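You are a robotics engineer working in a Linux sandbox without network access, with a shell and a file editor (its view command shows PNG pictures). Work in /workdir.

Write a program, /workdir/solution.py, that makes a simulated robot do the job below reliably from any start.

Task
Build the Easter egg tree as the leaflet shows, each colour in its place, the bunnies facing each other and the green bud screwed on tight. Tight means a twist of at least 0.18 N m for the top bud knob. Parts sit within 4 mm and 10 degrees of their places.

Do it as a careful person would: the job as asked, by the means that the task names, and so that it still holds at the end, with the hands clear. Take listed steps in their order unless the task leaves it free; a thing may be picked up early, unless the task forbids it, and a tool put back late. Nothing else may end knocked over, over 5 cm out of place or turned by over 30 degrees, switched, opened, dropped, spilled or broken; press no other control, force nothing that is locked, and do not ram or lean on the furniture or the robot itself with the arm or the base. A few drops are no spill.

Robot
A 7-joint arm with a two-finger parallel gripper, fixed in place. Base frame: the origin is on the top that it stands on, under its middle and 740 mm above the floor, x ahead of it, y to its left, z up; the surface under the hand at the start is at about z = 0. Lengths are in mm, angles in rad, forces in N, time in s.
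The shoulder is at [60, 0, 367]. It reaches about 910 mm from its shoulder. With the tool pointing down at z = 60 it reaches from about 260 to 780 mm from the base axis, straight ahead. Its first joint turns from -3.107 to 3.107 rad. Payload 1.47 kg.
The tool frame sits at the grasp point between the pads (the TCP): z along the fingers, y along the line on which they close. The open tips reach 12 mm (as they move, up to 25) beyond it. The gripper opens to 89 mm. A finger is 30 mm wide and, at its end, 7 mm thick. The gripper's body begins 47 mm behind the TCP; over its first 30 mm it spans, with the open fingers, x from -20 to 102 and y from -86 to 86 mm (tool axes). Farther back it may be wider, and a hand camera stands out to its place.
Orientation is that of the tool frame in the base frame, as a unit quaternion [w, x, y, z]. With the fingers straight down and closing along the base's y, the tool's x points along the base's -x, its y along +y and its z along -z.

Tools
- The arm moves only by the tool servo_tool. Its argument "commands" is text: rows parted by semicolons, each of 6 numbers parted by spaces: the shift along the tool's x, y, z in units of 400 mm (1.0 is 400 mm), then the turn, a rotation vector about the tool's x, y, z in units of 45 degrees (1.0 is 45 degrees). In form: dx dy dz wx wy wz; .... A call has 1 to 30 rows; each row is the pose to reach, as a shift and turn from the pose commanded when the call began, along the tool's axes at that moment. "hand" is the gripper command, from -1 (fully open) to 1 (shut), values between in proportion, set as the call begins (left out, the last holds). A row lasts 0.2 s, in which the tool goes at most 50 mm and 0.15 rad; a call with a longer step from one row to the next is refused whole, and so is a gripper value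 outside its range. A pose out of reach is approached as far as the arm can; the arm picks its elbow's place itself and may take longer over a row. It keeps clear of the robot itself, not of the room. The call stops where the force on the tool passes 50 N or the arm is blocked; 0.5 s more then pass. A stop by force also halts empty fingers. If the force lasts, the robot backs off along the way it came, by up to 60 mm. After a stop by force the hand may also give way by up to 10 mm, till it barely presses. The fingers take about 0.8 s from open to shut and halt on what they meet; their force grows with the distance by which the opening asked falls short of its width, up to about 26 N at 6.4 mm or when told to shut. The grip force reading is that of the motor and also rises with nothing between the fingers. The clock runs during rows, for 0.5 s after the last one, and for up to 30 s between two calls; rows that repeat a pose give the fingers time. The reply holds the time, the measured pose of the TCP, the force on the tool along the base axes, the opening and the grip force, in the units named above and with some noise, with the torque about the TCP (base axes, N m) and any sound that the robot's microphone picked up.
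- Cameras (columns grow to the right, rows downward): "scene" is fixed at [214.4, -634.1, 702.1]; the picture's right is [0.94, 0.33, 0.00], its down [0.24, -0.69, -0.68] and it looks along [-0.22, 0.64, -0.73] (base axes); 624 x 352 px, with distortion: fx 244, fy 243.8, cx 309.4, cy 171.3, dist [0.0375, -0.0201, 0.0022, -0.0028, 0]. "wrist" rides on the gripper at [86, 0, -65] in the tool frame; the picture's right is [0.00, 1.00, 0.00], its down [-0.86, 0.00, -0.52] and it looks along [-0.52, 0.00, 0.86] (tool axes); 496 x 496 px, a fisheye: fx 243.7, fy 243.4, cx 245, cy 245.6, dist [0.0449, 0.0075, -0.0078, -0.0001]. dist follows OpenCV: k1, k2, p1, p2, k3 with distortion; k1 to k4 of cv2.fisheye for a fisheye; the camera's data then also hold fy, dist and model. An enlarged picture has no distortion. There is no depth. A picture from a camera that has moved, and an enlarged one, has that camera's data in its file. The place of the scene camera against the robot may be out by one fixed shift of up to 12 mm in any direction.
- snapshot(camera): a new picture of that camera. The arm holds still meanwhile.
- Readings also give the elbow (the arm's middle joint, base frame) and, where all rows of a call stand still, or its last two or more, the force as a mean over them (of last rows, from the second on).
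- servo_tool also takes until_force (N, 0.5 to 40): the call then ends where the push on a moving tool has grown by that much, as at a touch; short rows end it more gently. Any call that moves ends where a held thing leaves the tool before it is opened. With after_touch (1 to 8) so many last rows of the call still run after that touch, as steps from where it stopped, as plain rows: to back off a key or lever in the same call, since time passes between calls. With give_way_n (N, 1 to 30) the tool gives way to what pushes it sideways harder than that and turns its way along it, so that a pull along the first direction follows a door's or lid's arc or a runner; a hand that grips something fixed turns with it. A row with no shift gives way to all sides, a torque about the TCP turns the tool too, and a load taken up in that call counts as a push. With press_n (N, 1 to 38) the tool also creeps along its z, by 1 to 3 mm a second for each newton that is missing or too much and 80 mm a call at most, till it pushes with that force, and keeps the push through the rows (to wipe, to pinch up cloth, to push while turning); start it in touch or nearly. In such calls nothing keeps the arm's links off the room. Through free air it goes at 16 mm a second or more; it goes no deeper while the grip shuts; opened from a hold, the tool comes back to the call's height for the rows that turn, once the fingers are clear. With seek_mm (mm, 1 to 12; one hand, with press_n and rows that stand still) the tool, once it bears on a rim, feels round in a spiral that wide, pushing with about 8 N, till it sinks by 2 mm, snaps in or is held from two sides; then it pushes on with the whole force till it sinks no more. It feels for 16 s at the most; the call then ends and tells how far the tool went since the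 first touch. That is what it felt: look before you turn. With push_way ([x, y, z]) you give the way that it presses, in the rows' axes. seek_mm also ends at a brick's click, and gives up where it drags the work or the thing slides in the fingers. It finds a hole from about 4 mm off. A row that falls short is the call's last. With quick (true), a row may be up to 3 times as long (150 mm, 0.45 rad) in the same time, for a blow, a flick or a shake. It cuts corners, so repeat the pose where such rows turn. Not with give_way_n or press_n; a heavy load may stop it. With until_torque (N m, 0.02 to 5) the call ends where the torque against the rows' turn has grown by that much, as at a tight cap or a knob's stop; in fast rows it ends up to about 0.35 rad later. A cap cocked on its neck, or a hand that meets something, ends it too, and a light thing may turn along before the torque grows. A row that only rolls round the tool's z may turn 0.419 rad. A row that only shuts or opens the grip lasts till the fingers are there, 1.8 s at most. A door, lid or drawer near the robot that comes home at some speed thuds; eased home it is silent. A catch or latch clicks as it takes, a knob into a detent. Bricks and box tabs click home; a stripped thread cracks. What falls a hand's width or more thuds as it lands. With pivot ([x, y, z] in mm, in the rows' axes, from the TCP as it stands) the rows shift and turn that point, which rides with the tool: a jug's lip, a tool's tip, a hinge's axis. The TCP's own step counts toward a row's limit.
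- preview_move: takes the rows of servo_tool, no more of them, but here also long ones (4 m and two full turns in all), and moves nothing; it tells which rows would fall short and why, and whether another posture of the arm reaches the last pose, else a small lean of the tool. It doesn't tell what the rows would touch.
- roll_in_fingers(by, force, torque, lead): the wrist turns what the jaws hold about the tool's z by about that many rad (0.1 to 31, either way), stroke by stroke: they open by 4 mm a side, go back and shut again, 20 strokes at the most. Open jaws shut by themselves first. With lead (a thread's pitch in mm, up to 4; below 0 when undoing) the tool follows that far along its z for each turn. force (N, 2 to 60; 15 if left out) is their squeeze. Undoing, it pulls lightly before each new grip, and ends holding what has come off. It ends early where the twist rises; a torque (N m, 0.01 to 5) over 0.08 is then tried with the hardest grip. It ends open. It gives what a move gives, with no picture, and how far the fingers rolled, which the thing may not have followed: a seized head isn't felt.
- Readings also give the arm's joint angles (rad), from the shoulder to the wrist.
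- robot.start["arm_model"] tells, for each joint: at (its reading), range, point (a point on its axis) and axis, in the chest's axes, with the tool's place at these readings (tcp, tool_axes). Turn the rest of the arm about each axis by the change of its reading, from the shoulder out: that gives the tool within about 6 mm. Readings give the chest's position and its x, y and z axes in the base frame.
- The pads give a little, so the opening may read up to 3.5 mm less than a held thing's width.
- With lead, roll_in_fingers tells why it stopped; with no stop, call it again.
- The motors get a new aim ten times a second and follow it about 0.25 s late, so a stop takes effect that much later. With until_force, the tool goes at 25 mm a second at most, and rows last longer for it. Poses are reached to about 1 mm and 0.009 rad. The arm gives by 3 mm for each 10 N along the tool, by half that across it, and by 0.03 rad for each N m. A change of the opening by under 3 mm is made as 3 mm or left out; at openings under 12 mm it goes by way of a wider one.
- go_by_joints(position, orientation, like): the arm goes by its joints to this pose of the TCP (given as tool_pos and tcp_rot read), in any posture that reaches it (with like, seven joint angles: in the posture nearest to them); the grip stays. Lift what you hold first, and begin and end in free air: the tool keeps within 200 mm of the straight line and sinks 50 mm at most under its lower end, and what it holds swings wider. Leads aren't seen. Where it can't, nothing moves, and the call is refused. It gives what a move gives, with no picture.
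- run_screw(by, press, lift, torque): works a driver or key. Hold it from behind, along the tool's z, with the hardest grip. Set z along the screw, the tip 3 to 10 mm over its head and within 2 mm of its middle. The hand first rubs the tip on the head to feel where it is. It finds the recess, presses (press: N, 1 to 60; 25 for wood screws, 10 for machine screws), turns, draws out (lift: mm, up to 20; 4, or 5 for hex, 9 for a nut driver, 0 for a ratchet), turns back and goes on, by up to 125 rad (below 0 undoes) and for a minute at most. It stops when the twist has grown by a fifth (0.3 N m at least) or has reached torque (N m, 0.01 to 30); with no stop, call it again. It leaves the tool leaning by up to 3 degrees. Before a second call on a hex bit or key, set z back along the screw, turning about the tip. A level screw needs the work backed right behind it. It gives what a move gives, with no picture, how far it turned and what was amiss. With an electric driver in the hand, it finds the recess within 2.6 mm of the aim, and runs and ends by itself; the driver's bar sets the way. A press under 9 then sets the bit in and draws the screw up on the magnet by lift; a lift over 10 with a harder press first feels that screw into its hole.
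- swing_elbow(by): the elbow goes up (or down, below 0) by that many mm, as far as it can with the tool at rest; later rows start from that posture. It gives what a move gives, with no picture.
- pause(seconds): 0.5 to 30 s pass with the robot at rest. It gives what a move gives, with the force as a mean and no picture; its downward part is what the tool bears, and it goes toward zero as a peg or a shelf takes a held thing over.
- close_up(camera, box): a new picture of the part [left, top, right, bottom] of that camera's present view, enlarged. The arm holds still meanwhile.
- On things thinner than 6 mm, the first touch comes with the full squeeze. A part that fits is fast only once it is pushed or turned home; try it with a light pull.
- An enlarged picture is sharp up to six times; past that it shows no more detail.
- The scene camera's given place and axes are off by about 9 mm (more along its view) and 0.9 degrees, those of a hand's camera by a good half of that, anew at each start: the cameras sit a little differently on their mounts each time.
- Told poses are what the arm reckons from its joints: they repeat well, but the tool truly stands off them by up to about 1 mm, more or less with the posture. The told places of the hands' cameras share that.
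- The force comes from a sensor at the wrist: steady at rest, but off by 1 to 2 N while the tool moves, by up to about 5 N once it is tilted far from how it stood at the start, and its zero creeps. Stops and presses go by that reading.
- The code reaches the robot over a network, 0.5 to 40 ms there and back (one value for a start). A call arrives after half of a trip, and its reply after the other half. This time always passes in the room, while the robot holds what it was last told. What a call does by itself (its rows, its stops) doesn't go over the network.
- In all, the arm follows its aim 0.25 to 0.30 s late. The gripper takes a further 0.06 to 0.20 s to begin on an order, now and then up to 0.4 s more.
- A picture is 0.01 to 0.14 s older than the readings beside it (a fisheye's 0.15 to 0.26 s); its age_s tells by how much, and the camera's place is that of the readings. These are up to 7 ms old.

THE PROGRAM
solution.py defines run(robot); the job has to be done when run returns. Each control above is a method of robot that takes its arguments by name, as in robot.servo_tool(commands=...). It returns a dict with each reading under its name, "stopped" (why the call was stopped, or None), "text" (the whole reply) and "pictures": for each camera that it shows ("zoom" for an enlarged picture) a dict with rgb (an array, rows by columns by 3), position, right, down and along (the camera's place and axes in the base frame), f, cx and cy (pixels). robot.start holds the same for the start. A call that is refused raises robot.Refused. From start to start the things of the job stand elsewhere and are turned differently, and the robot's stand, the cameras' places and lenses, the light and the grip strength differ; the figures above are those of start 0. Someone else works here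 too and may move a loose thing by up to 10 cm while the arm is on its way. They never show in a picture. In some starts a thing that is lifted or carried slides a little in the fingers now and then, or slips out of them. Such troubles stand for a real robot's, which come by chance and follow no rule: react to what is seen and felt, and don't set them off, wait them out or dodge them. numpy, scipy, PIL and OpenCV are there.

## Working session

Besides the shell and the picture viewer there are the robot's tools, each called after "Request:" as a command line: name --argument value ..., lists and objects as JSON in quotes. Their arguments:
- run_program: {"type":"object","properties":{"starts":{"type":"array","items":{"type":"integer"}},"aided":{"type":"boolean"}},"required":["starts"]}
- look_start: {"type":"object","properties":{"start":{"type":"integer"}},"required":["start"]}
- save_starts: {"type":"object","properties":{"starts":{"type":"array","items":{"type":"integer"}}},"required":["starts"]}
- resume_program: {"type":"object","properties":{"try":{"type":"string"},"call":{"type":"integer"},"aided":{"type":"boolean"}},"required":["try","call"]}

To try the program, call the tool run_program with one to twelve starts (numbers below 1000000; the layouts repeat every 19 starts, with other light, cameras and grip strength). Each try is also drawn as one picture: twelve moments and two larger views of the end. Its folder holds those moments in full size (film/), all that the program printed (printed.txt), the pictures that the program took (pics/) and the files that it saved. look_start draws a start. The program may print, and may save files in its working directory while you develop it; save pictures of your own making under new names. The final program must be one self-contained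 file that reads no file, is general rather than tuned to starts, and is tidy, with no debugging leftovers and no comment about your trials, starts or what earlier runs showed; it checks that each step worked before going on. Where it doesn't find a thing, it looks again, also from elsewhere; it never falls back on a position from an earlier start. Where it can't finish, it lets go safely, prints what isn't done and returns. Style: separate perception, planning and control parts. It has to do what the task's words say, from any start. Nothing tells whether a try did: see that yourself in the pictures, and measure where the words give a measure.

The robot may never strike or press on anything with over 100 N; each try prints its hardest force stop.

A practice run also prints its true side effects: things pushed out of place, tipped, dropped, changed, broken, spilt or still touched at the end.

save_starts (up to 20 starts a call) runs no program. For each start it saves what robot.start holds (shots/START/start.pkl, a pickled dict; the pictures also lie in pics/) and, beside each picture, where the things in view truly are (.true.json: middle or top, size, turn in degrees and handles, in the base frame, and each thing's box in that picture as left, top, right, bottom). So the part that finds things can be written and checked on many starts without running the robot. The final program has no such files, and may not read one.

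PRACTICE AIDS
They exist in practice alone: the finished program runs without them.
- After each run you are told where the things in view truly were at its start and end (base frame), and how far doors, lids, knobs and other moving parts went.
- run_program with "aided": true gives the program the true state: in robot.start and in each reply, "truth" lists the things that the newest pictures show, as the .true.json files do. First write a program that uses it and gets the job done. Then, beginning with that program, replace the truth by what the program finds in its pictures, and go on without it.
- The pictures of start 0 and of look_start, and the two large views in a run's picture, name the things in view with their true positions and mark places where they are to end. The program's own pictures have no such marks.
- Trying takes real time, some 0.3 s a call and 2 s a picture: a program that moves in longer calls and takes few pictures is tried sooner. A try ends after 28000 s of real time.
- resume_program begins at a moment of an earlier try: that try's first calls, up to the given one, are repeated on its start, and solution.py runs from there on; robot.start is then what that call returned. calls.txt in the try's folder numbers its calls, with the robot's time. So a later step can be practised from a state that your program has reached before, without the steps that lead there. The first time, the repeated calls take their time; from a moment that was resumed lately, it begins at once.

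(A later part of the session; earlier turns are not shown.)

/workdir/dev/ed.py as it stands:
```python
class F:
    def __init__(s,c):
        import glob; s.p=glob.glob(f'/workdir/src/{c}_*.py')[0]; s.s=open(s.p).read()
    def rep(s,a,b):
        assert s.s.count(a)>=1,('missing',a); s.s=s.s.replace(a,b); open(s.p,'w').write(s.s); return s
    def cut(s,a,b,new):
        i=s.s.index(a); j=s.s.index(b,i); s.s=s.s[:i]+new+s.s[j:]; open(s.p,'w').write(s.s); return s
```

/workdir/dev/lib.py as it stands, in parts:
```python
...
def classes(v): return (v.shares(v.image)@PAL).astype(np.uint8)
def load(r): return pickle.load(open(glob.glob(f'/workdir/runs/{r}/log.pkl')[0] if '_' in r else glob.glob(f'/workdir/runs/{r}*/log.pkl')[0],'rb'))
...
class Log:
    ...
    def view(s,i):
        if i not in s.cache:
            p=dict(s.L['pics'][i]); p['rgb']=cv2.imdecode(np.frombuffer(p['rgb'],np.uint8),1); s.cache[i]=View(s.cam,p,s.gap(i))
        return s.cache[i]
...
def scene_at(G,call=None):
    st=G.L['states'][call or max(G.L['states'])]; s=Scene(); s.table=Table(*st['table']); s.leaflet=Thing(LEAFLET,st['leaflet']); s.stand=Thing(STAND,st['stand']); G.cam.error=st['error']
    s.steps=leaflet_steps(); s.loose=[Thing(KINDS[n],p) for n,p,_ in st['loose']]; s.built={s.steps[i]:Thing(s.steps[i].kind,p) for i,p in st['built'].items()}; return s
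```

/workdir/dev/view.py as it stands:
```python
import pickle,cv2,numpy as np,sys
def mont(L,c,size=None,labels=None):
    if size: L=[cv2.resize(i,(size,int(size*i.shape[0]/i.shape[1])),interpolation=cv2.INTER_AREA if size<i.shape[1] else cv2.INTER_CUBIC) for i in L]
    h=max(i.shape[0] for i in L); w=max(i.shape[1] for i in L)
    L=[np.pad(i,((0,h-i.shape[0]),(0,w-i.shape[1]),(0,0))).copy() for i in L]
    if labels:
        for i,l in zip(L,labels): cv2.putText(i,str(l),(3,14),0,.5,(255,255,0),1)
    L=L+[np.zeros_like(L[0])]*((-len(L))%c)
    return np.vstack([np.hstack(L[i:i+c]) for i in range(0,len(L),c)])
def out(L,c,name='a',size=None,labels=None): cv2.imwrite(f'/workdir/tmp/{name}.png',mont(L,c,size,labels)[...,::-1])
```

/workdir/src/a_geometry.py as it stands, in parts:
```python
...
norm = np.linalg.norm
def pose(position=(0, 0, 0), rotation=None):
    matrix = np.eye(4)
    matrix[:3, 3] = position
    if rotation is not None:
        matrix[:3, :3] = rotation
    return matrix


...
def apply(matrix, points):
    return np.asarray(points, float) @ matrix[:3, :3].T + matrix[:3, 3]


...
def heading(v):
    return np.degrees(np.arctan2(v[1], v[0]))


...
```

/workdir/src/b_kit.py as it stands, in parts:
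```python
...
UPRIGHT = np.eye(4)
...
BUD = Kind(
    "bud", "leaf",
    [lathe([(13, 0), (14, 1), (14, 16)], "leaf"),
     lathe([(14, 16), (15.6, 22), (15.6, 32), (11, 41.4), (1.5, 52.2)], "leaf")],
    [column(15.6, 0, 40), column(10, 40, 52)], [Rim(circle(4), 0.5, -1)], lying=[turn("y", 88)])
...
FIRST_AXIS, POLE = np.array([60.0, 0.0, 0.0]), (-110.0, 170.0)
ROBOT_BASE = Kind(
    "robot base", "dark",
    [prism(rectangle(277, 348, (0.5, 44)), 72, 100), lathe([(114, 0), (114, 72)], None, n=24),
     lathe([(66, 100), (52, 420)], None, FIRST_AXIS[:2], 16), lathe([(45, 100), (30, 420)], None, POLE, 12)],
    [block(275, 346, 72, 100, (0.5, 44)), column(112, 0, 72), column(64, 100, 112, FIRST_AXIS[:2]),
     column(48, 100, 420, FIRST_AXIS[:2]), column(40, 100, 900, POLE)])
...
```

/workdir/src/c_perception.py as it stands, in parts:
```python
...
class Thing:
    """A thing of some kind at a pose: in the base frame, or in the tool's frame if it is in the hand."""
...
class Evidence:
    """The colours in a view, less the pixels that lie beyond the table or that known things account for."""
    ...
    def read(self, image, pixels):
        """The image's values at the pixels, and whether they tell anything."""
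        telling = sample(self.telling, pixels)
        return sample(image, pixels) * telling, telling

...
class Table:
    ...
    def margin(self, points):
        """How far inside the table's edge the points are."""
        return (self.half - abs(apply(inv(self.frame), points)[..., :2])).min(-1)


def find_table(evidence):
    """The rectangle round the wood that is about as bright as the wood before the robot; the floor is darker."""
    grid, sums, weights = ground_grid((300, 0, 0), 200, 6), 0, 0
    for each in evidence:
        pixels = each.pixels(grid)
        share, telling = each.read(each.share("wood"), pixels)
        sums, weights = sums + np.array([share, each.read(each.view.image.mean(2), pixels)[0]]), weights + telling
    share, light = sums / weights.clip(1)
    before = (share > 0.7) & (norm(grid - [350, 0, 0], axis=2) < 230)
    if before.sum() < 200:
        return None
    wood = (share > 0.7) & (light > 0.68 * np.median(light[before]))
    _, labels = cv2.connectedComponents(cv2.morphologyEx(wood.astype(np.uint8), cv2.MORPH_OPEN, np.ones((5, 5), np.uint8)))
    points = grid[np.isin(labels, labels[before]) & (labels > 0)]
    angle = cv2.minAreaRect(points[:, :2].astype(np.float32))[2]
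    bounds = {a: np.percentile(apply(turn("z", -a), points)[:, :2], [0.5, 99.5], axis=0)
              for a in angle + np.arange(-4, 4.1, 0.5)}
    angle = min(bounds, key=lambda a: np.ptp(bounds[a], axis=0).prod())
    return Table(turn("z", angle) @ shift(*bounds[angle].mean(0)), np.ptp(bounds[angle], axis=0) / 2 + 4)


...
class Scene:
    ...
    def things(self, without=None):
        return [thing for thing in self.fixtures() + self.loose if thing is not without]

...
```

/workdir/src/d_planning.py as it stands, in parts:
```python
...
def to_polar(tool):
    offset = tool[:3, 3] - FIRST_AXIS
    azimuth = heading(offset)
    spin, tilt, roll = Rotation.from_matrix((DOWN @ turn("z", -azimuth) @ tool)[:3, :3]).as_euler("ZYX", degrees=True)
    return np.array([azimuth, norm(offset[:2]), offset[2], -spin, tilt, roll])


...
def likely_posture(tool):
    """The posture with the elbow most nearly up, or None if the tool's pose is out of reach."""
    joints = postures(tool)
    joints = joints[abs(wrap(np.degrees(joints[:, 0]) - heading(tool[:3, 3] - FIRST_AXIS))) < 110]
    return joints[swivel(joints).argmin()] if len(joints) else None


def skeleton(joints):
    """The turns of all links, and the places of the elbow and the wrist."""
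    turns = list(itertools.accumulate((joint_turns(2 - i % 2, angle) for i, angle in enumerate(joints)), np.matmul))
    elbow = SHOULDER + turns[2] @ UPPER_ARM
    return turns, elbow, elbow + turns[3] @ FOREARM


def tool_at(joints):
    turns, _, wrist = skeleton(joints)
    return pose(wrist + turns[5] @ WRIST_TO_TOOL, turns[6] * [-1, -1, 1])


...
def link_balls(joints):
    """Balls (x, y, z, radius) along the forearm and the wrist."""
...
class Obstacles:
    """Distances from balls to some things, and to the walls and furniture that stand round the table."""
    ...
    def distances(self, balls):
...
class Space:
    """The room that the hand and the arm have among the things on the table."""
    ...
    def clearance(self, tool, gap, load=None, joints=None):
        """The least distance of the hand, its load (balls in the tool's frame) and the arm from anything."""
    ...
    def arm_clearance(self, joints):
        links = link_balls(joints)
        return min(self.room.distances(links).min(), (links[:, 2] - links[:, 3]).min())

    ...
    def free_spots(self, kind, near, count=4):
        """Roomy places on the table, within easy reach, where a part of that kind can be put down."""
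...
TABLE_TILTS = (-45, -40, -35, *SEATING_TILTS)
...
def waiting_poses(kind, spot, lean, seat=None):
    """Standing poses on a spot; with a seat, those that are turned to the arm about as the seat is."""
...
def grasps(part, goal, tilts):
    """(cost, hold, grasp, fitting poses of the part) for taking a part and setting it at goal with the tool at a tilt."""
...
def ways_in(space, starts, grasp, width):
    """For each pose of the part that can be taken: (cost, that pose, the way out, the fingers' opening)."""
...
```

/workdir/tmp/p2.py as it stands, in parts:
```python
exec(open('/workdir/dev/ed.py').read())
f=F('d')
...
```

Request:
run_program --starts '[9,10,12,14,17]'

```text
start 9: the program ran to its end; ended at 1806 s after 1459 calls; force stops 0; side effects: none; picture: runs/049_start9/film.png
truly, at the start (base frame, mm): tree stand middle [278.0, 195.0, 97.0], turned -123.0 degrees; short trunk sleeve middle [41.0, 406.0, 11.0], turned -108.0 degrees; long branch middle [408.0, 503.0, 12.0], turned 91.0 degrees; painted egg middle [361.0, -100.0, 21.0], turned 77.0 degrees; painted egg middle [140.0, -261.0, 21.0], turned 96.0 degrees; painted egg middle [424.0, -118.0, 21.0], turned 109.0 degrees; painted egg middle [176.0, -170.0, 21.0], turned 64.0 degrees; long trunk sleeve middle [81.0, 499.0, 25.0], turned 128.0 degrees; medium branch middle [265.0, 525.0, 12.0], turned 6.0 degrees; painted egg middle [201.0, -17.0, 21.0], turned -26.0 degrees; painted egg middle [419.0, -220.0, 21.0], turned -99.0 degrees; long trunk sleeve middle [160.0, 391.0, 25.0], turned -84.0 degrees; short branch middle [221.0, 653.0, 12.0], turned 112.0 degrees; painted egg middle [252.0, -143.0, 21.0], turned 66.0 degrees; painted egg middle [416.0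, -24.0, 21.0], turned -94.0 degrees; wooden bunny middle [294.0, -45.0, 38.0], turned -108.0 degrees
truly, at the end (base frame, mm): tree stand middle [278.0, 195.0, 97.0], turned -123.0 degrees; long branch middle [295.0, 185.0, 56.0], turned -122.0 degrees; painted egg middle [327.0, 236.0, 77.0], turned 135.0 degrees; painted egg middle [264.0, 134.0, 77.0], turned 44.0 degrees; painted egg middle [352.0, 276.0, 77.0], turned 166.0 degrees; painted egg middle [239.0, 93.0, 77.0], turned -149.0 degrees; long trunk sleeve middle [296.0, 185.0, 82.0], turned -129.0 degrees; medium branch middle [295.0, 185.0, 118.0], turned -33.0 degrees; painted egg middle [354.0, 147.0, 139.0], turned -88.0 degrees; painted egg middle [237.0, 223.0, 139.0], turned 76.0 degrees; long trunk sleeve middle [295.0, 184.0, 144.0], turned -85.0 degrees; short branch middle [296.0, 185.0, 180.0], turned 58.0 degrees; painted egg middle [252.0, -143.0, 21.0], turned 66.0 degrees; painted egg middle [416.0, -24.0, 21.0], turned -94.0 degrees; wooden bunny middle [299.0, 290.0, 53.0], turned -122.0 degrees; potted wooden tulip middle [273.0, 250.0, 46.0], turned 23.0 degrees
Setback: the short sleeve sits too badly in the hand.
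Setback: a move fell short.
Setback: no bud can be brought to its place.
Setback: no bud can be brought to its place.
Setback: no bud can be brought to its place.
Setback: no bud can be brought to its place.
Setback: no bud can be brought to its place.
Setback: no bud can be brought to its place.
Setback: no bud can be brought to its place.
Setback: no bud can be brought to its place.
Not done: bud, purple egg, purple egg, tightening the bud
1458 calls 519 pics 1163s (robot 584s)

start 10: the program ran to its end; ended at 1471 s after 1010 calls; force stops 0; side effects: none; picture: runs/049_start10/film.png
truly, at the start (base frame, mm): tree stand middle [241.0, -106.0, 97.0], turned -89.0 degrees; short trunk sleeve middle [126.0, 325.0, 11.0], turned -20.0 degrees; long branch middle [314.0, 80.0, 12.0], turned 171.0 degrees; painted egg middle [561.0, -301.0, 21.0], turned -107.0 degrees; painted egg middle [602.0, -204.0, 21.0], turned -43.0 degrees; painted egg middle [420.0, -527.0, 21.0], turned 59.0 degrees; painted egg middle [191.0, -575.0, 21.0], turned 17.0 degrees; long trunk sleeve middle [81.0, 393.0, 25.0], turned 131.0 degrees; medium branch middle [347.0, 203.0, 12.0], turned 35.0 degrees; painted egg middle [192.0, -491.0, 21.0], turned -93.0 degrees; painted egg middle [383.0, -113.0, 21.0], turned 148.0 degrees; long trunk sleeve middle [385.0, 398.0, 25.0], turned 162.0 degrees; short branch middle [258.0, 335.0, 12.0], turned -13.0 degrees; painted egg middle [326.0, -355.0, 21.0], turned -156.0 degrees; painted egg middle [82.0, -373.0, 21.0], turned 140.0 degrees; wooden bunny middle [368.0, -279.0, 38.0], turned -72.0 degrees
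truly, at the end (base frame, mm): tree stand middle [242.0, -149.0, 97.0], turned -114.0 degrees; long branch middle [260.0, -158.0, 56.0], turned 66.0 degrees; painted egg middle [285.0, -103.0, 78.0], turned -26.0 degrees; painted egg middle [236.0, -212.0, 78.0], turned -22.0 degrees; painted egg middle [305.0, -59.0, 78.0], turned 139.0 degrees; painted egg middle [216.0, -256.0, 78.0], turned -67.0 degrees; long trunk sleeve middle [260.0, -158.0, 82.0], turned -163.0 degrees; medium branch middle [260.0, -157.0, 118.0], turned -25.0 degrees; painted egg middle [196.0, -129.0, 140.0], turned -27.0 degrees; painted egg middle [324.0, -186.0, 140.0], turned 137.0 degrees; long trunk sleeve middle [261.0, -158.0, 144.0], turned 124.0 degrees; short branch middle [260.0, -158.0, 180.0], turned -115.0 degrees; painted egg middle [283.0, -108.0, 201.0], turned -45.0 degrees; painted egg middle [237.0, -209.0, 201.0], turned 131.0 degrees; wooden bunny middle [248.0, -53.0, 53.0], turned -114.0 degrees; potted wooden tulip middle [193.0, -175.0, 46.0], turned -128.0 degrees
Setback: the long sleeve has moved.
The tree is built and the bud is tight.
1009 calls 297 pics 773s (robot 530s)

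start 12: the program ran to its end; ended at 1009 s after 986 calls; force stops 0; side effects: none; picture: runs/049_start12/film.png
truly, at the start (base frame, mm): tree stand middle [249.0, 41.0, 97.0], turned 87.0 degrees; short trunk sleeve middle [397.0, 385.0, 11.0], turned -147.0 degrees; long branch middle [79.0, 302.0, 12.0], turned -54.0 degrees; painted egg middle [392.0, 67.0, 21.0], turned 47.0 degrees; painted egg middle [125.0, -263.0, 21.0], turned -115.0 degrees; painted egg middle [353.0, -201.0, 21.0], turned 123.0 degrees; painted egg middle [65.0, -374.0, 21.0], turned 129.0 degrees; long trunk sleeve middle [409.0, 179.0, 25.0], turned -39.0 degrees; medium branch middle [198.0, 486.0, 12.0], turned -88.0 degrees; painted egg middle [274.0, -397.0, 21.0], turned -32.0 degrees; painted egg middle [186.0, -351.0, 21.0], turned 25.0 degrees; long trunk sleeve middle [304.0, 374.0, 25.0], turned -85.0 degrees; short branch middle [291.0, 300.0, 12.0], turned 19.0 degrees; painted egg middle [387.0, -444.0, 21.0], turned 68.0 degrees; painted egg middle [382.0, -379.0, 21.0], turned 156.0 degrees; wooden bunny middle [275.0, -175.0, 38.0], turned -110.0 degrees
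truly, at the end (base frame, mm): tree stand middle [208.0, -24.0, 97.0], turned 87.0 degrees; short trunk sleeve middle [397.0, 385.0, 11.0], turned -147.0 degrees; long branch middle [79.0, 302.0, 12.0], turned -54.0 degrees; painted egg middle [392.0, 67.0, 21.0], turned 47.0 degrees; painted egg middle [125.0, -263.0, 21.0], turned -115.0 degrees; painted egg middle [353.0, -201.0, 21.0], turned 123.0 degrees; painted egg middle [65.0, -374.0, 21.0], turned 129.0 degrees; long trunk sleeve middle [409.0, 179.0, 25.0], turned -39.0 degrees; medium branch middle [198.0, 486.0, 12.0], turned -88.0 degrees; painted egg middle [274.0, -397.0, 21.0], turned -32.0 degrees; painted egg middle [186.0, -351.0, 21.0], turned 25.0 degrees; long trunk sleeve middle [304.0, 374.0, 25.0], turned -85.0 degrees; short branch middle [291.0, 300.0, 12.0], turned 19.0 degrees; painted egg middle [387.0, -444.0, 21.0], turned 68.0 degrees; painted egg middle [382.0, -379.0, 21.0], turned 156.0 degrees; wooden bunny middle [238.0, -115.0, 53.0], turned 88.0 degrees
Setback: the stand is not where it should be.
Setback: no short sleeve can be brought to its place.
Setback: no short sleeve can be brought to its place.
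Setback: no short sleeve can be brought to its place.
Setback: no short sleeve can be brought to its place.
Setback: no short sleeve can be brought to its place.
Setback: no short sleeve can be brought to its place.
Setback: no short sleeve can be brought to its place.
Setback: no short sleeve can be brought to its place.
Not done: short sleeve, long branch, pink egg, pink egg, blue egg, blue egg, long sleeve, medium branch, yellow egg, yellow egg, long sleeve, short branch, bud, purple egg, purple egg, tightening the bud
986 calls 463 pics 764s (robot 356s)

start 14: the program ran to its end; ended at 1532 s after 985 calls; force stops 0; side effects: none; picture: runs/049_start14/film.png
truly, at the start (base frame, mm): tree stand middle [222.0, 204.0, 97.0], turned -112.0 degrees; short trunk sleeve middle [359.0, 507.0, 11.0], turned 64.0 degrees; long branch middle [320.0, 412.0, 12.0], turned -2.0 degrees; painted egg middle [362.0, 271.0, 21.0], turned -167.0 degrees; painted egg middle [237.0, -72.0, 21.0], turned 141.0 degrees; painted egg middle [118.0, -192.0, 21.0], turned 81.0 degrees; painted egg middle [389.0, -145.0, 21.0], turned 92.0 degrees; long trunk sleeve middle [363.0, 662.0, 25.0], turned 177.0 degrees; medium branch middle [19.0, 400.0, 12.0], turned -64.0 degrees; painted egg middle [240.0, -134.0, 21.0], turned 102.0 degrees; painted egg middle [549.0, 201.0, 21.0], turned 152.0 degrees; long trunk sleeve middle [421.0, 588.0, 25.0], turned 117.0 degrees; short branch middle [251.0, 651.0, 12.0], turned 52.0 degrees; painted egg middle [190.0, 0.0, 21.0], turned 10.0 degrees; painted egg middle [531.0, 92.0, 21.0], turned -163.0 degrees; wooden bunny middle [349.0, 13.0, 38.0], turned -89.0 degrees
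truly, at the end (base frame, mm): tree stand middle [267.0, 205.0, 97.0], turned -87.0 degrees; short trunk sleeve middle [288.0, 206.0, 34.0], turned -112.0 degrees; long branch middle [287.0, 206.0, 56.0], turned 93.0 degrees; painted egg middle [284.0, 266.0, 78.0], turned -89.0 degrees; painted egg middle [291.0, 146.0, 78.0], turned 160.0 degrees; painted egg middle [294.0, 98.0, 78.0], turned 87.0 degrees; painted egg middle [280.0, 314.0, 78.0], turned -160.0 degrees; long trunk sleeve middle [287.0, 207.0, 82.0], turned -15.0 degrees; medium branch middle [287.0, 206.0, 118.0], turned -177.0 degrees; painted egg middle [357.0, 210.0, 140.0], turned 119.0 degrees; painted egg middle [217.0, 203.0, 140.0], turned 7.0 degrees; long trunk sleeve middle [287.0, 207.0, 144.0], turned 104.0 degrees; short branch middle [287.0, 206.0, 180.0], turned 93.0 degrees; painted egg middle [290.0, 151.0, 201.0], turned -76.0 degrees; painted egg middle [285.0, 262.0, 201.0], turned -55.0 degrees; wooden bunny middle [229.0, 293.0, 53.0], turned -87.0 degrees
The tree is built and the bud is tight.
983 calls 265 pics 763s (robot 546s)

start 17: the program ran to its end; ended at 1646 s after 1325 calls; force stops 0; side effects: none; picture: runs/049_start17/film.png
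truly, at the start (base frame, mm): tree stand middle [229.0, 123.0, 97.0], turned -90.0 degrees; short trunk sleeve middle [270.0, 530.0, 11.0], turned 71.0 degrees; long branch middle [319.0, 331.0, 12.0], turned 4.0 degrees; painted egg middle [444.0, -176.0, 21.0], turned 103.0 degrees; painted egg middle [503.0, -15.0, 21.0], turned 87.0 degrees; painted egg middle [223.0, -94.0, 21.0], turned -104.0 degrees; painted egg middle [338.0, -231.0, 21.0], turned 50.0 degrees; long trunk sleeve middle [326.0, 507.0, 25.0], turned 30.0 degrees; medium branch middle [227.0, 602.0, 12.0], turned -163.0 degrees; painted egg middle [447.0, -15.0, 21.0], turned 170.0 degrees; painted egg middle [306.0, -161.0, 21.0], turned 12.0 degrees; long trunk sleeve middle [427.0, 412.0, 25.0], turned -24.0 degrees; short branch middle [300.0, 413.0, 12.0], turned -13.0 degrees; painted egg middle [416.0, -297.0, 21.0], turned -140.0 degrees; painted egg middle [157.0, -374.0, 21.0], turned 25.0 degrees; wooden bunny middle [352.0, -1.0, 38.0], turned -65.0 degrees
truly, at the end (base frame, mm): tree stand middle [262.0, 155.0, 97.0], turned -78.0 degrees; short trunk sleeve middle [270.0, 530.0, 11.0], turned 71.0 degrees; long branch middle [319.0, 331.0, 12.0], turned 4.0 degrees; painted egg middle [444.0, -176.0, 21.0], turned 103.0 degrees; painted egg middle [503.0, -15.0, 21.0], turned 87.0 degrees; painted egg middle [223.0, -94.0, 21.0], turned -104.0 degrees; painted egg middle [338.0, -231.0, 21.0], turned 50.0 degrees; long trunk sleeve middle [326.0, 507.0, 25.0], turned 30.0 degrees; medium branch middle [227.0, 602.0, 12.0], turned -163.0 degrees; painted egg middle [447.0, -15.0, 21.0], turned 170.0 degrees; painted egg middle [306.0, -161.0, 21.0], turned 12.0 degrees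; long trunk sleeve middle [427.0, 412.0, 25.0], turned -24.0 degrees; short branch middle [300.0, 413.0, 12.0], turned -13.0 degrees; painted egg middle [416.0, -297.0, 21.0], turned -140.0 degrees; painted egg middle [157.0, -374.0, 21.0], turned 25.0 degrees; wooden bunny middle [211.0, 236.0, 53.0], turned -78.0 degrees
Setback: a move was stopped: stopped in row 2: the arm was blocked (arm near the robot's body); the commanded pose is now the measured one.
Setback: no short sleeve is to be seen.
Setback: no short sleeve is to be seen.
Setback: no short sleeve is to be seen.
Setback: no short sleeve is to be seen.
Setback: no short sleeve is to be seen.
Setback: no short sleeve is to be seen.
Setback: no short sleeve is to be seen.
Setback: no short sleeve is to be seen.
Not done: short sleeve, long branch, pink egg, pink egg, blue egg, blue egg, long sleeve, medium branch, yellow egg, yellow egg, long sleeve, short branch, bud, purple egg, purple egg, tightening the bud
1325 calls 372 pics 907s (robot 442s)
```

```bash
cd /workdir; for s in 9 10 12 14 17; do dev/n 049_start$s | grep -v 'SLID\|roll_in' | head -22; done
```

```text
== 049_start9
[98] LOOKED mount [-3.7 -0.7 -5.9  0.4 -0.  -0.4] found 19 of 19 ['bud']
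[206]  #83 sits white bunny [ 0.9  1.8  2.4 -0.6  0.3  0.4] s0.96 !
[264] PUT DOWN short sleeve
[268] plan short sleeve  c12.4 hold (0, 0, 15) [ -6 491  27  96  63] [ 36 302  49 111  63] !
[293] TROUBLE in build the short sleeve sits too badly in the hand
[302] PUT DOWN short sleeve
[371] LOOKED mount [-3.7 -0.7 -5.9  0.4 -0.  -0.4] found 15 of 15 ['bud']
[375] plan short sleeve  c12.8 hold (0, 0, 15) [ 18 401  27 102  63] [ 36 304  49 126  63] !
[417] plan long branch  c15.6 hold (40, 0, 7.5) [  53  579   30 -142  -25] [ 40 335  76  17 -25] !
[623] ODD ["out of reach, approached as far as the arm can: row 3 (row 3: the arm would meet the robot's body; short by 7.0 mm and 0.07 rad)"]
[623] TROUBLE in build a move fell short
[626] TROUBLE in command a move was refused: it found no way there; nothing moved
[640] PUT DOWN long sleeve
[682] LOOKED mount [-3.7 -0.7 -5.9  0.4 -0.  -0.4] found 9 of 9 ['bud']
[912] TROUBLE in build no bud can be brought to its place
[954]  #438 sits tulip [ 0.4 -0.3  3.  -2.1 -1.5  0. ] s0.89 !
[954] LOOKED mount [-3.7 -0.7 -5.9  0.4 -0.  -0.4] found 3 of 3 ['bud']
[954] TROUBLE in build no bud can be brought to its place
[1036]  #471 sits tulip [ 0.4 -0.4  3.8 -0.6 -1.4  0. ] s0.90 !
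[1036] LOOKED mount [-3.7 -0.7 -5.9  0.4 -0.  -0.4] found 3 of 3 ['bud']
[1036] TROUBLE in build no bud can be brought to its place
== 049_start10
[71] CUT 12 of 14 [-1.3 -1.8  0.1  2.9  0.5  1.6 -0.6] !
[100] LOOKED mount [ 8.2 -5.3  5.2 -0.1  0.5 -0. ] found 19 of 19 ['bud']
[100] MOVE STAND [  0. -44.] -25.0 !
[274] plan short sleeve  c16.1 hold (0, 0, 15) [ 77 330  27  73  63] [-40 262  50 136  63] !
[351] feel 7 True [ 244.  -192.2   75.2] [ 0.5 -0.3 -1. ] !
[518]  #208 locate long sleeve [-0.1 -0.1  0.   0.  -0.   0. ] s0.46 !
[520] TROUBLE in take the long sleeve has moved
[574]  #216 sits brown bunny [-1.  -0.8 -2.5 -1.6  0.6  1.4] s0.74 !
[574] LOOKED mount [ 8.2 -5.3  5.2 -0.1  0.5 -0. ] found 9 of 9 ['bud']
[598] CUT 3 of 11 [ 0.9  1.1  0.1  1.5 -2.4 -1.2  0.5] !
[600] CUT 1 of 9 [ 0.9  0.9  0.1  1.7 -2.4 -1.2  0.5] !
[602] CUT 0 of 8 [ 0.9  0.8  0.1  1.7 -2.5 -1.2  0.6] !
[603] CUT 11 of 14 [ 0.9  0.8  0.1  1.7 -2.5 -1.2  0.6] !
[604] CUT 3 of 6 [ 1.2  0.2  0.   2.  -2.9 -1.1  1.2] !
[605] CUT 1 of 4 [ 2.   0.1 -0.6  1.9 -3.1 -1.2  1.4] !
[606] CUT 0 of 3 [ 2.   0.1 -0.6  1.9 -3.1 -1.2  1.4] !
[609] TROUBLE in command a move was refused: it found no way there; nothing moved
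[845] PUT DOWN bud
[894] twist 0.292 grip 28.1
[971] branch short branch [-0.7  0.3  0.3  0.2 -0.2 -0.6] s0.55 !
[977] CUT 11 of 14 [-0.4 -1.6 -0.1  2.9 -0.3  1.4  0.3] !
== 049_start12
[98] LOOKED mount [ 3.5 -2.3 -5.1  0.1 -0.1 -0.1] found 19 of 19 ['bud']
[98] MOVE STAND [44.  0.] 0.0 !
[103]  #54 track_stand stand [-1.1  1.6 -0.  -0.   0.  -1.6] s0.06 !
[103] TROUBLE in place_stand the stand is not where it should be
[161]  #55 track_stand stand [-2.2  0.2 -0.2 -0.  -0.   0.1] s0.07 !
[161] LOOKED mount [ 3.5 -2.3 -5.1  0.1 -0.1 -0.1] found 19 of 19 ['bud']
[315] TROUBLE in build no short sleeve can be brought to its place
[371] LOOKED mount [ 3.5 -2.3 -5.1  0.1 -0.1 -0.1] found 15 of 15 ['bud']
[371] TROUBLE in build no short sleeve can be brought to its place
[475] LOOKED mount [ 3.5 -2.3 -5.1  0.1 -0.1 -0.1] found 15 of 15 ['bud']
[475] TROUBLE in build no short sleeve can be brought to its place
[574] LOOKED mount [ 3.5 -2.3 -5.1  0.1 -0.1 -0.1] found 15 of 15 ['bud']
[574] TROUBLE in build no short sleeve can be brought to its place
[677] LOOKED mount [ 3.5 -2.3 -5.1  0.1 -0.1 -0.1] found 15 of 15 ['bud']
[677] TROUBLE in build no short sleeve can be brought to its place
[782] LOOKED mount [ 3.5 -2.3 -5.1  0.1 -0.1 -0.1] found 15 of 15 ['bud']
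[782] TROUBLE in build no short sleeve can be brought to its place
[881] LOOKED mount [ 3.5 -2.3 -5.1  0.1 -0.1 -0.1] found 15 of 15 ['bud']
[881] TROUBLE in build no short sleeve can be brought to its place
[984] LOOKED mount [ 3.5 -2.3 -5.1  0.1 -0.1 -0.1] found 15 of 15 ['bud']
[984] TROUBLE in build no short sleeve can be brought to its place
== 049_start14
[94] LOOKED mount [ 2.   3.2 -1.2 -0.3  0.3  0.2] found 19 of 19 ['bud']
[94] MOVE STAND [44.  0.] 25.0 !
[241] CUT 2 of 3 [-0.8  1.   0.1  2.5 -2.3 -0.8 -0.2] !
[244] TROUBLE in command a move was refused: it found no way there; nothing moved
[296] feel 7 True [239.9 102.5  57.5] [0.7 0.7 0.1] !
[304] plan short sleeve  c12.4 hold (0, 0, 15) [ 60 589  27 -91  63] [ 41 312  49 113  63] !
[319] CUT 15 of 20 [ 2.2  0.1 -1.1  2.7 -2.3  0.7  2.9] !
[321] CUT 5 of 14 [ 3.  -0.6 -2.8  2.3 -1.8 -0.9  0.3] !
[323] CUT 1 of 10 [ 3.1 -0.9 -2.7  1.7 -2.4 -1.2  0.8] !
[325] CUT 0 of 9 [ 3.1 -1.  -2.6  1.5 -2.6 -1.3  0.9] !
[330] TROUBLE in command a move was refused: it found no way there; nothing moved
[395] feel 7 True [285.4 243.   74.4] [0.3 1.3 0.9] !
[742] feel 7 True [288.4 206.7 217.9] [ 0.9 -1.1 -0.7] !
[744] feel 9 True [287.4 206.6 194.4] [-0.2 -0.1  0. ] !
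[745] feel 11 True [287.9 206.7 160.3] [-0.2 -0.5  1. ] !
[814] PUT DOWN bud
[863] twist 0.284 grip 28.7
[899] feel 7 True [285.  266.  212.7] [ 0.2 -0.3  0.9] !
[949] branch short branch [-0.1  0.2 -0.8 -0.  -1.3 -1. ] s0.65 !
== 049_start17
[123] LOOKED mount [ 0.7 -4.7 12.1 -0.5 -0.3 -0.3] found 13 of 19 []
[123] MOVE STAND [31.1 31.1] 12.0 !
[269] TROUBLE in build a move was stopped: stopped in row 2: the arm was blocked (arm near the robot's body); the commanded pose is now the measured one
[286] PUT DOWN brown bunny
[395] LOOKED mount [ 0.7 -4.7 12.1 -0.5 -0.3 -0.3] found 10 of 16 []
[434] TROUBLE in build no short sleeve is to be seen
[541] LOOKED mount [ 0.7 -4.7 12.1 -0.5 -0.3 -0.3] found 9 of 15 []
[541] TROUBLE in build no short sleeve is to be seen
[671] LOOKED mount [ 0.7 -4.7 12.1 -0.5 -0.3 -0.3] found 9 of 15 []
[671] TROUBLE in build no short sleeve is to be seen
[796] LOOKED mount [ 0.7 -4.7 12.1 -0.5 -0.3 -0.3] found 9 of 15 []
[796] TROUBLE in build no short sleeve is to be seen
[917] LOOKED mount [ 0.7 -4.7 12.1 -0.5 -0.3 -0.3] found 10 of 15 []
[917] TROUBLE in build no short sleeve is to be seen
[1067] LOOKED mount [ 0.7 -4.7 12.1 -0.5 -0.3 -0.3] found 9 of 15 []
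[1067] TROUBLE in build no short sleeve is to be seen
[1192] LOOKED mount [ 0.7 -4.7 12.1 -0.5 -0.3 -0.3] found 9 of 15 []
[1192] TROUBLE in build no short sleeve is to be seen
[1323] LOOKED mount [ 0.7 -4.7 12.1 -0.5 -0.3 -0.3] found 9 of 15 []
[1323] TROUBLE in build no short sleeve is to be seen
```

```bash
cd /workdir; cat > tmp/e11.py <<'E'
exec(open('/workdir/dev/lib.py').read())
G=Log('049_start17'); s=scene_at(G,123); print(s.table.frame[:2,3],heading(s.table.frame[:2,0]),s.table.half,s.leaflet.pose[:3,3], G.cam.wood); print([(p.kind.name,p.pose[:2,3].round()) for p in s.loose])
W=[i for i,p in enumerate(G.L['pics']) if G.view(i).wide][:11] if 0 else [i for i in range(33) if G.view(i).wide]
ims=[]
for i in W[2::3]: v=G.view(i); ims+=[v.picture['rgb'],classes(v)]
out(ims,3,'a',400)
E
python3 tmp/e11.py; sed -n 1,135p src/c_perception.py
```

```text
[297.77 -84.83] 89.0 [412.95 414.98] [684.82 284.55   1.65] [ 0.08 -0.26  4.72]
[('white bunny', array([353.,  -1.])), ('medium branch', array([287., 328.])), ('brown bunny', array([ 316., -100.])), ('tulip', array([439., 148.])), ('tulip', array([  72., -232.])), ('pink egg', array([ 445., -175.])), ('pink egg', array([504., -14.])), ('blue egg', array([224., -94.])), ('blue egg', array([ 340., -230.])), ('yellow egg', array([ 307., -161.])), ('yellow egg', array([448., -15.])), ('purple egg', array([ 417., -296.])), ('purple egg', array([ 159., -374.]))]


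# ======================================================================================
# Perception
# ======================================================================================

# Each colour: log(R/G) and log(B/G) against the table's wood, their spread, and the range of its log brightness.
COLOURS = {
    "wood": (0.0, 0.0, 0.035, -1.3, 0.6), "timber": (0.15, -0.18, 0.035, -0.7, 0.4),
    "brown": (0.24, -0.17, 0.06, -2.0, -0.4), "clay": (0.44, -0.18, 0.06, -1.3, 0.2),
    "red": (1.05, 0.2, 0.17, -1.6, 0.2), "white": (-0.1, 0.21, 0.04, -0.7, 1.0),
    "green": (-0.38, -0.24, 0.06, -1.4, 0.4), "leaf": (-0.66, -0.3, 0.08, -1.8, 0.2),
    "blue": (-0.54, 0.5, 0.11, -1.2, 0.6), "purple": (0.1, 0.7, 0.1, -1.2, 0.6),
    "pink": (0.36, 0.37, 0.08, -1.0, 0.6), "yellow": (0.02, -0.75, 0.12, -1.2, 0.5),
    "dark": (-0.08, 0.15, 0.1, -5.0, -1.2), "glossy brown": (0.15, 0.0, 0.035, -1.3, -0.45),
}
COLOUR_INDEX = {name: i for i, name in enumerate(COLOURS)}
COLOUR_TABLE = np.array(list(COLOURS.values()), np.float32).T
MOUNT_SPREAD = [6, 6, 6, 0.5, 0.5, 0.5]
LOOKALIKES = {"brown": ["glossy brown", "timber"], "timber": ["brown"], "clay": ["red"], "green": ["leaf"], "leaf": ["green"]}


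@dataclass(eq=False)
class Thing:
    """A thing of some kind at a pose: in the base frame, or in the tool's frame if it is in the hand."""

    kind: Kind
    pose: np.ndarray
    in_hand: bool = False

    @property
    def centre(self):
        return apply(self.pose, self.kind.centre)

    @property
    def upright(self):
        return self.pose[2, 2] > 0.9


def log_colour(rgb):
    logs = np.log(np.maximum(rgb, 0) + 3)
    return logs[..., 0] - logs[..., 1], logs[..., 2] - logs[..., 1], logs.mean(-1)


def wood_colour(images):
    """The log colour of the table in these pictures, or None where too little of it shows."""
    u, v, light = log_colour(np.concatenate([image[::3, ::3].reshape(-1, 3) for image in images]).astype(np.float32))
    wood = (u > 0.02) & (u < 0.25) & (v < -0.16) & (v > -0.42) & (light > 4.1)
    return np.array([np.median(channel[wood]) for channel in (u, v, light)]) if wood.mean() > 0.04 else None


class Camera:
    """What is known of the hand camera: the error of its mount and the colour of the table's wood."""

    def __init__(self):
        self.error, self.calibrated = np.eye(4), False
        self.wood = np.array([0.13, -0.27, 4.8])

    @property
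    def mount(self):
        return CAMERA_MOUNT @ self.error


class View:
    """A picture of the hand camera, with the pose of the hand that took it, its fingers and what they held."""

    def __init__(self, camera, picture, gap, held=None):
        self.camera, self.picture, self.gap = camera, picture, gap
        self.hand = [Thing(fingers_kind(gap), UPRIGHT, True)] + ([held] if held else [])
        left, _, right = np.linalg.svd(np.c_[picture["right"], picture["down"], picture["along"]])
        self.tool = pose(picture["position"], left @ right) @ inv(CAMERA_MOUNT)
        self.place = tuple(np.round(np.asarray(picture["position"]) / 2))
        self.image = cv2.GaussianBlur(picture["rgb"].astype(np.float32), (0, 0), 0.7)
        self.size, self.wide = np.array(self.image.shape[1::-1]), picture.get("model") == "fisheye"
        wood = wood_colour([self.image])
        self.wood_light = camera.wood[2] if wood is None else wood[2]

    def sees(self, thing):
        """The pose of a thing in the camera's frame."""
        return inv(self.camera.mount if thing.in_hand else self.tool @ self.camera.mount) @ thing.pose

    def pixels(self, points):
        return project(self.picture, points)

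    def contains(self, pixels, border):
        inside = ((pixels > border) & (pixels < self.size - 1 - border)).all(-1)
        if self.wide:
            inside &= norm(pixels - self.size / 2, axis=-1) < 0.53 * self.size[0]
        return inside

    def shares(self, rgb):
        """For each pixel, how likely each of the colours is."""
        u, v, light = (channel[..., None] for channel in log_colour(rgb))
        mean_u, mean_v, spread, darkest, brightest = COLOUR_TABLE
        variance = spread**2 + (1.5 * np.exp(-light)) ** 2
        light = light - np.float32(self.wood_light)
        u, v = u - np.float32(self.camera.wood[0]), v - np.float32(self.camera.wood[1])
        misfit = np.sqrt(((u - mean_u) ** 2 + (v - mean_v) ** 2) / (variance + 0.05**2)
                         + (light - np.clip(light, darkest, brightest)) ** 2 / 0.2**2)
        likelihood = np.exp(-2.5 * (misfit - misfit.min(-1, keepdims=True)))
        return likelihood / likelihood.sum(-1, keepdims=True)

    def colours(self):
        return self.shares(self.image).astype(np.float16)


def project(picture, points):
    """The pixels of points that are given in the camera's frame."""
    if picture.get("model") == "fisheye":
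        off_axis = np.hypot(points[..., 0], points[..., 1]) + 1e-9
        angle = np.arctan2(off_axis, points[..., 2]).clip(max=1.5)
        plane = points[..., :2] * (angle * np.polyval([*picture["dist"][3::-1], 1], angle**2) / off_axis)[..., None]
    else:
        plane = points[..., :2] / np.maximum(points[..., 2:], 1.0)
    return plane * [picture["f"], picture.get("fy", picture["f"])] + [picture["cx"], picture["cy"]]


def share_of(shares, colour, shaded=False):
    """The share of a colour and of those that pass for it; in the shade, brown and leaf green look just dark."""
    names = [colour, *LOOKALIKES.get(colour, [])] + ["dark"] * (shaded and colour in ("brown", "leaf"))
    return sum(shares[..., COLOUR_INDEX[name]] for name in names)


def sample(image, pixels, how=cv2.INTER_LINEAR):
    pixels = pixels.astype(np.float32)
    return cv2.remap(image, pixels[..., 0], pixels[..., 1], how, borderMode=cv2.BORDER_REPLICATE)


def hidden(view, points, things, margin):
    """Which points, given in the camera's frame, one of the things covers."""
    covered = np.zeros(len(points), bool)
    directions = unit(points)
    for thing in things:
        frame = view.sees(thing)
```

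View /workdir/tmp/a.png

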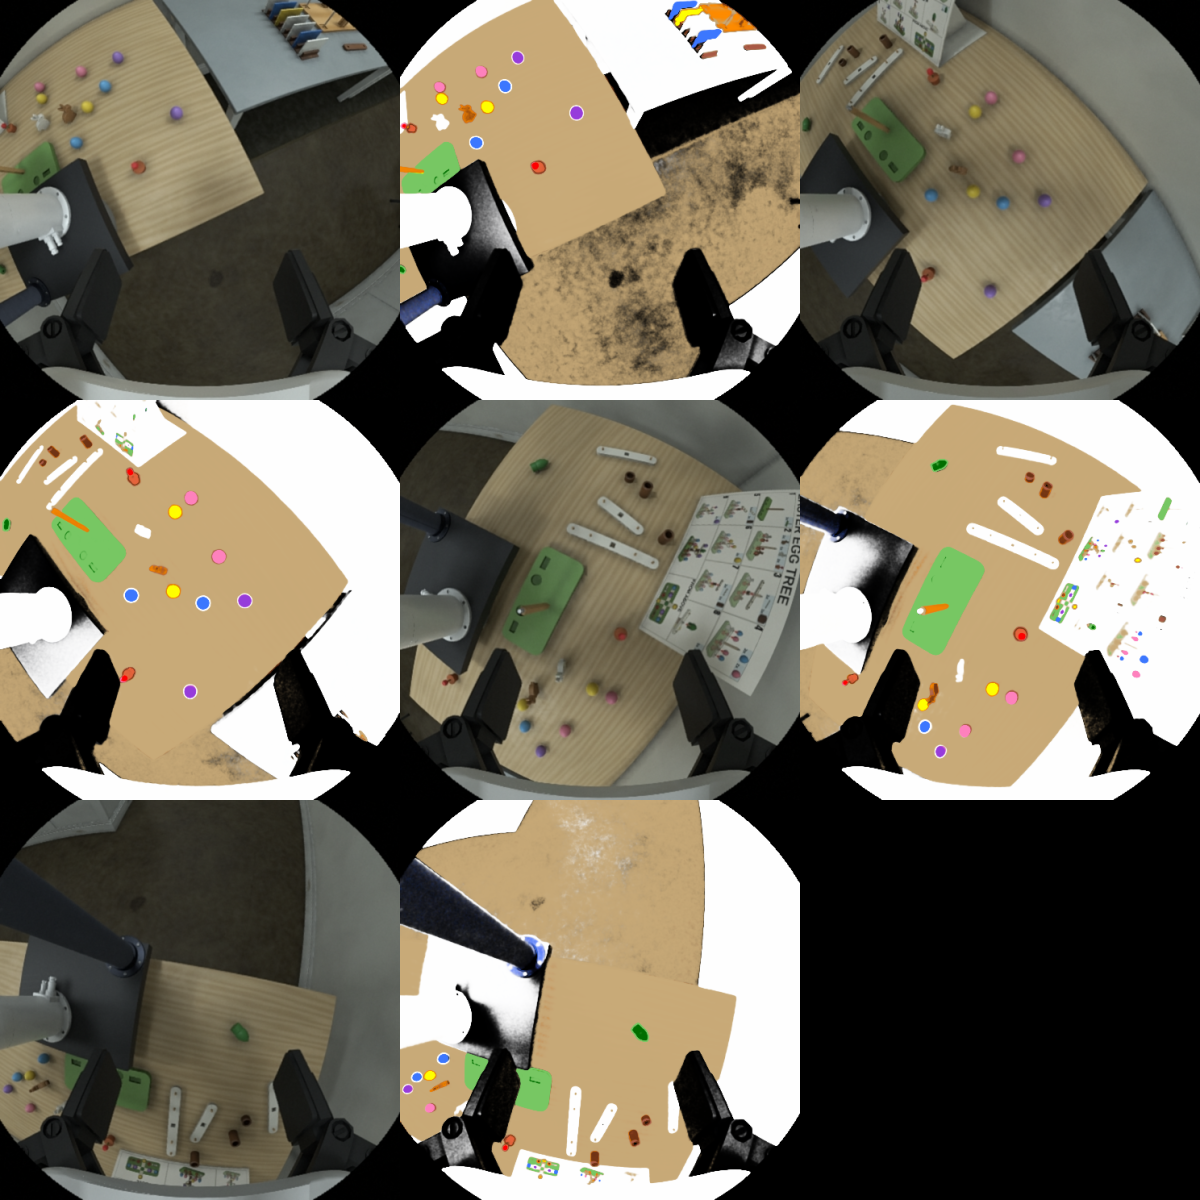

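```bash
cd /workdir; cat > tmp/p3.py <<'E'
exec(open('/workdir/dev/ed.py').read())
f=F('c')
f.rep('''    points = grid[np.isin(labels, labels[before]) & (labels > 0)]
''','''    in_reach = (grid[..., 0] > 0) & (norm(grid - FIRST_AXIS, axis=2) < 500)
    points = grid[np.isin(labels, labels[in_reach]) & (labels > 0)]
''')
E
python3 tmp/p3.py; cat tmp/d12.py | head -20; cat > tmp/e12.py <<'E'
exec(open('/workdir/dev/lib.py').read())
for r in sys.argv[1:]:
    G=Log(r); n=G.fits[0]['call']; G.cam.error=np.eye(4)
    wide=[G.view(i) for i,p in enumerate(G.L['pics']) if p['call']<=n and p.get('model')=='fisheye'][1:]
    t=find_table([Evidence(v,[Thing(ROBOT_BASE,UPRIGHT)]) for v in wide]); c=apply(t.frame,[(*t.half,0),(*-t.half,0)])
    print(r,np.sort(c[:,:2],0).T.round().tolist(),round(heading(t.frame[:2,0]),1),flush=True)
E
(python3 tmp/e12.py 036 037_start3 037_start4 047_start5 038 037_start7 042 047_start9 & python3 tmp/e12.py 047_start10 047_start11 048_start12 048_start14 048_start15 049_start17 048_start18; wait)
cat > tmp/e13.py <<'E'
exec(open('/workdir/dev/lib.py').read())
base=Obstacles([Thing(ROBOT_BASE,UPRIGHT)]); base.FAR=200
def room(j):
    b=link_balls(j)[3:10]; return base.distances(b).min()
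allr=[]
for r in ['047_start5','047_start11','049_start9','049_start10','049_start14','049_start17','046','037_start3']:
    L=load(r)
    for i,(n,k,rep,t) in enumerate(L['calls']):
        if 'joint angles' in rep and n=='servo_tool':
            j=np.array(rep['joint angles']); allr.append(room(j))
            if "robot's body" in rep['text']: print(r,i+1,j,round(room(j)),to_polar(tool_at(j)).round(),skeleton(j)[2].round(), skeleton(j)[1].round())
print(np.percentile(allr,[0,0.1,0.5,1,2,5,10]))
E
python3 tmp/e13.py
```

```text
sys_argv=__import__('sys').argv; runs=sys_argv[1:]; del sys_argv[1:]
exec(open('/workdir/dev/t_find.py').read())
ims=[]
for r in runs:
  try:
    L=load(r); cam=Camera(); V=[]
    P=[p for p in L['pics'] if p.get('model')=='fisheye'][1:12]
    for p in P:
        p=dict(p); p['rgb']=cv2.imdecode(np.frombuffer(p['rgb'],np.uint8),1); V.append(View(cam,p,88))
    cam.wood=wood_colour([v.image for v in V[2:-1]])
    ev=[Evidence(v,[Thing(ROBOT_BASE,UPRIGHT)]) for v in V]
    grid=ground_grid((300,0,0),200,6); w=0;rgb=0
    for e in ev:
        px=e.pixels(grid); t=sample(e.telling,px); rgb=rgb+sample(e.view.image,px)*t[...,None]; w=w+t
    a=(rgb/w.clip(1)[...,None]).astype(np.uint8)
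    T=find_table(ev); c=apply(T.frame,np.c_[rectangle(*2*T.half),np.zeros(4)])[:,:2]; print(r,round(heading(T.frame[:2,0]),1),c.min(0).round(),c.max(0).round())
    cv2.polylines(a,[((c-[300,0])/6+200).astype(np.int32)],True,(255,0,0),2)
    ims+=[a[::-1]]
  except Exception as e: print(r,repr(e))
out(ims,6,'a',230)
036 [[224.0, 481.0], [-691.0, 742.0]] 46.3
047_start10 [[-115.0, 663.0], [-696.0, 534.0]] 1.5
037_start3 [[-128.0, 701.0], [-587.0, 625.0]] 90.5
047_start11 [[-135.0, 707.0], [-491.0, 737.0]] 90.5
037_start4 [[114.0, 376.0], [-878.0, 582.0]] 46.0
048_start12 [[-127.0, 688.0], [-580.0, 617.0]] 90.5
047_start5 [[-112.0, 670.0], [-497.0, 742.0]] 1.7
048_start14 [[-110.0, 667.0], [-396.0, 838.0]] 1.8
038 [[-121.0, 691.0], [-594.0, 640.0]] 0.5
048_start15 [[-128.0, 707.0], [-491.0, 731.0]] 90.5
049_start17 [[-116.0, 694.0], [-504.0, 753.0]] 1.0
037_start7 [[-125.0, 690.0], [-495.0, 746.0]] 1.0
048_start18 [[-138.0, 705.0], [-584.0, 626.0]] 91.0
042 [[-142.0, 703.0], [-278.0, 921.0]] 91.5
047_start9 [[-113.0, 682.0], [-394.0, 814.0]] 90.0
049_start9 623 [-0.07 -0.51  1.34  2.65  3.05  0.03 -2.32] 22 [ 57. 376. 212. -18.  45.   0.] [122. 271. 423.] [-68.  60. 629.]
049_start17 269 [-0.8   0.15  0.83  3.   -2.06  0.87  3.03] 23 [-19. 263.  86. -37.  45.   0.] [232.   9. 314.] [143. -31. 651.]
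046 183 [ 1.39  0.64  0.48  3.02  0.52 -1.5  -0.03] 13 [ 90. 351. 169. -13.  55.   0.] [  1. 111. 247.] [ 75. 213. 574.]
[-30.33 -27.89 -22.66 -17.99  -5.64   7.43  26.  ]
```

```bash
cd /workdir; cat > tmp/e14.py <<'E'
exec(open('/workdir/dev/lib.py').read())
G=Log('049_start9'); s=scene_at(G,954); part=next(p for p in s.loose if p.kind is BUD); sp=Space(s.things(part),s.table)
print(part.pose.round(2), s.table.margin(part.centre), s.leaflet.pose[:3,3])
spots=sp.free_spots(BUD,part.centre); print(spots)
for name,sp2 in (('all',sp),('no table',Space(s.things(part),None))):
  for cost,hold,grasp,starts in grasps(part,waiting_poses(BUD,spots[0],0)[0],TABLE_TILTS):
    t=starts[0]@grasp; j=likely_posture(t); print(name,round(cost,1),to_polar(t).round(),len(list(ways_in(sp2,starts,grasp,31.2))),round(sp2.clearance(t,44),1),j if j is None else round(sp2.arm_clearance(j)))
E
python3 tmp/e14.py; grep -v 'presence\|confirm' runs/049_start9/notes.txt | awk -F'[][]' '$2>=268 && $2<=295' | cut -c1-150
```

```text
[[  0.02   0.76   0.65 356.51]
 [ -0.02   0.65  -0.76 722.56]
 [ -1.    -0.     0.03  14.42]
 [  0.     0.     0.     1.  ]] 112.71351997618888 [566.69 467.4    0.77]
[array([267.08, 444.09,   0.  ]), array([305.12, 525.66,   0.  ]), array([207.07, 404.07,   0.  ]), array([186.82, 473.3 ,   0.  ])]
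all 1.7 [  66.  768.   31. -115.  -43.   -0.] 0 -2.2 None
all 2.5 [  66.  768.   31. -115.  -33.   -0.] 0 7.1 None
all 3.2 [  66.  767.   30. -115.  -25.   -0.] 0 14.4 None
all 4.2 [  66.  770.   29. -116.  -16.   -0.] 0 14.5 None
all 1.7 [ 66. 768.  31.  65.  43.   0.] 0 15.6 None
all 1.3 [ 66. 767.  30.  65.  48.   0.] 0 9.1 None
all 1.0 [ 66. 767.  30.  65.  53.   0.] 0 -7.8 None
all 0.5 [ 66. 767.  28.  65.  63.   0.] 0 -39.3 None
all 0.1 [ 66. 767.  22.  65.  76.   0.] 0 -76.9 None
no table 1.7 [  66.  768.   31. -115.  -43.   -0.] 0 -2.2 None
no table 2.5 [  66.  768.   31. -115.  -33.   -0.] 0 7.1 None
no table 3.2 [  66.  767.   30. -115.  -25.   -0.] 0 14.4 None
no table 4.2 [  66.  770.   29. -116.  -16.   -0.] 0 14.5 None
no table 1.7 [ 66. 768.  31.  65.  43.   0.] 0 15.6 None
no table 1.3 [ 66. 767.  30.  65.  48.   0.] 0 9.1 None
no table 1.0 [ 66. 767.  30.  65.  53.   0.] 0 -7.8 None
no table 0.5 [ 66. 767.  28.  65.  63.   0.] 0 -39.3 None
no table 0.1 [ 66. 767.  22.  65.  76.   0.] 0 -76.9 None
[268] plan short sleeve  c12.4 hold (0, 0, 15) [ -6 491  27  96  63] [ 36 302  49 111  63] !
[272] swing_elbow None [539.8 -71.6 115.3]  
[275]  #101 locate short sleeve [ 0.8 -0.4  0.2 -0.   0.  -0. ] s0.85 
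[281]  #102 locate short sleeve [-0.  -0.  -0.1 -0.1  0.  -0. ] s0.85 
[284]  #103 attempt short sleeve [0.  0.1 0.  0.3 0.2 0. ] s0.74 
[284]  #104 attempt short sleeve [ 0.5 -0.   0.9  0.6  1.2  0. ] s0.77 
[284] taken gap 27.2 
[289]  #105 attempt short sleeve [-0.  0.  0.  0.  0.  0.] s0.69 
[289]  #106 attempt short sleeve [ 1.9 -0.1  3.9  0.3  4.4  0. ] s0.76 
[289] SLID short sleeve 0.0 mm 0.0 deg s0.69
[289]  #107 track_stand stand [ 0.4  0.9  0.2 -0.   0.  -0.5] s0.94 
[292]  #108 attempt short sleeve [-0.  0.  0.  0.  0. -0.] s0.66 
[292]  #109 attempt short sleeve [ 1.8 -0.1  3.7  0.2  4.2 -0. ] s0.78 
[292] SLID short sleeve 3.8 mm 4.2 deg s0.68
[292]  #110 track_stand stand [-0.   0.  -0.  -0.   0.   0.1] s0.91 
[293] TROUBLE in build the short sleeve sits too badly in the hand
```

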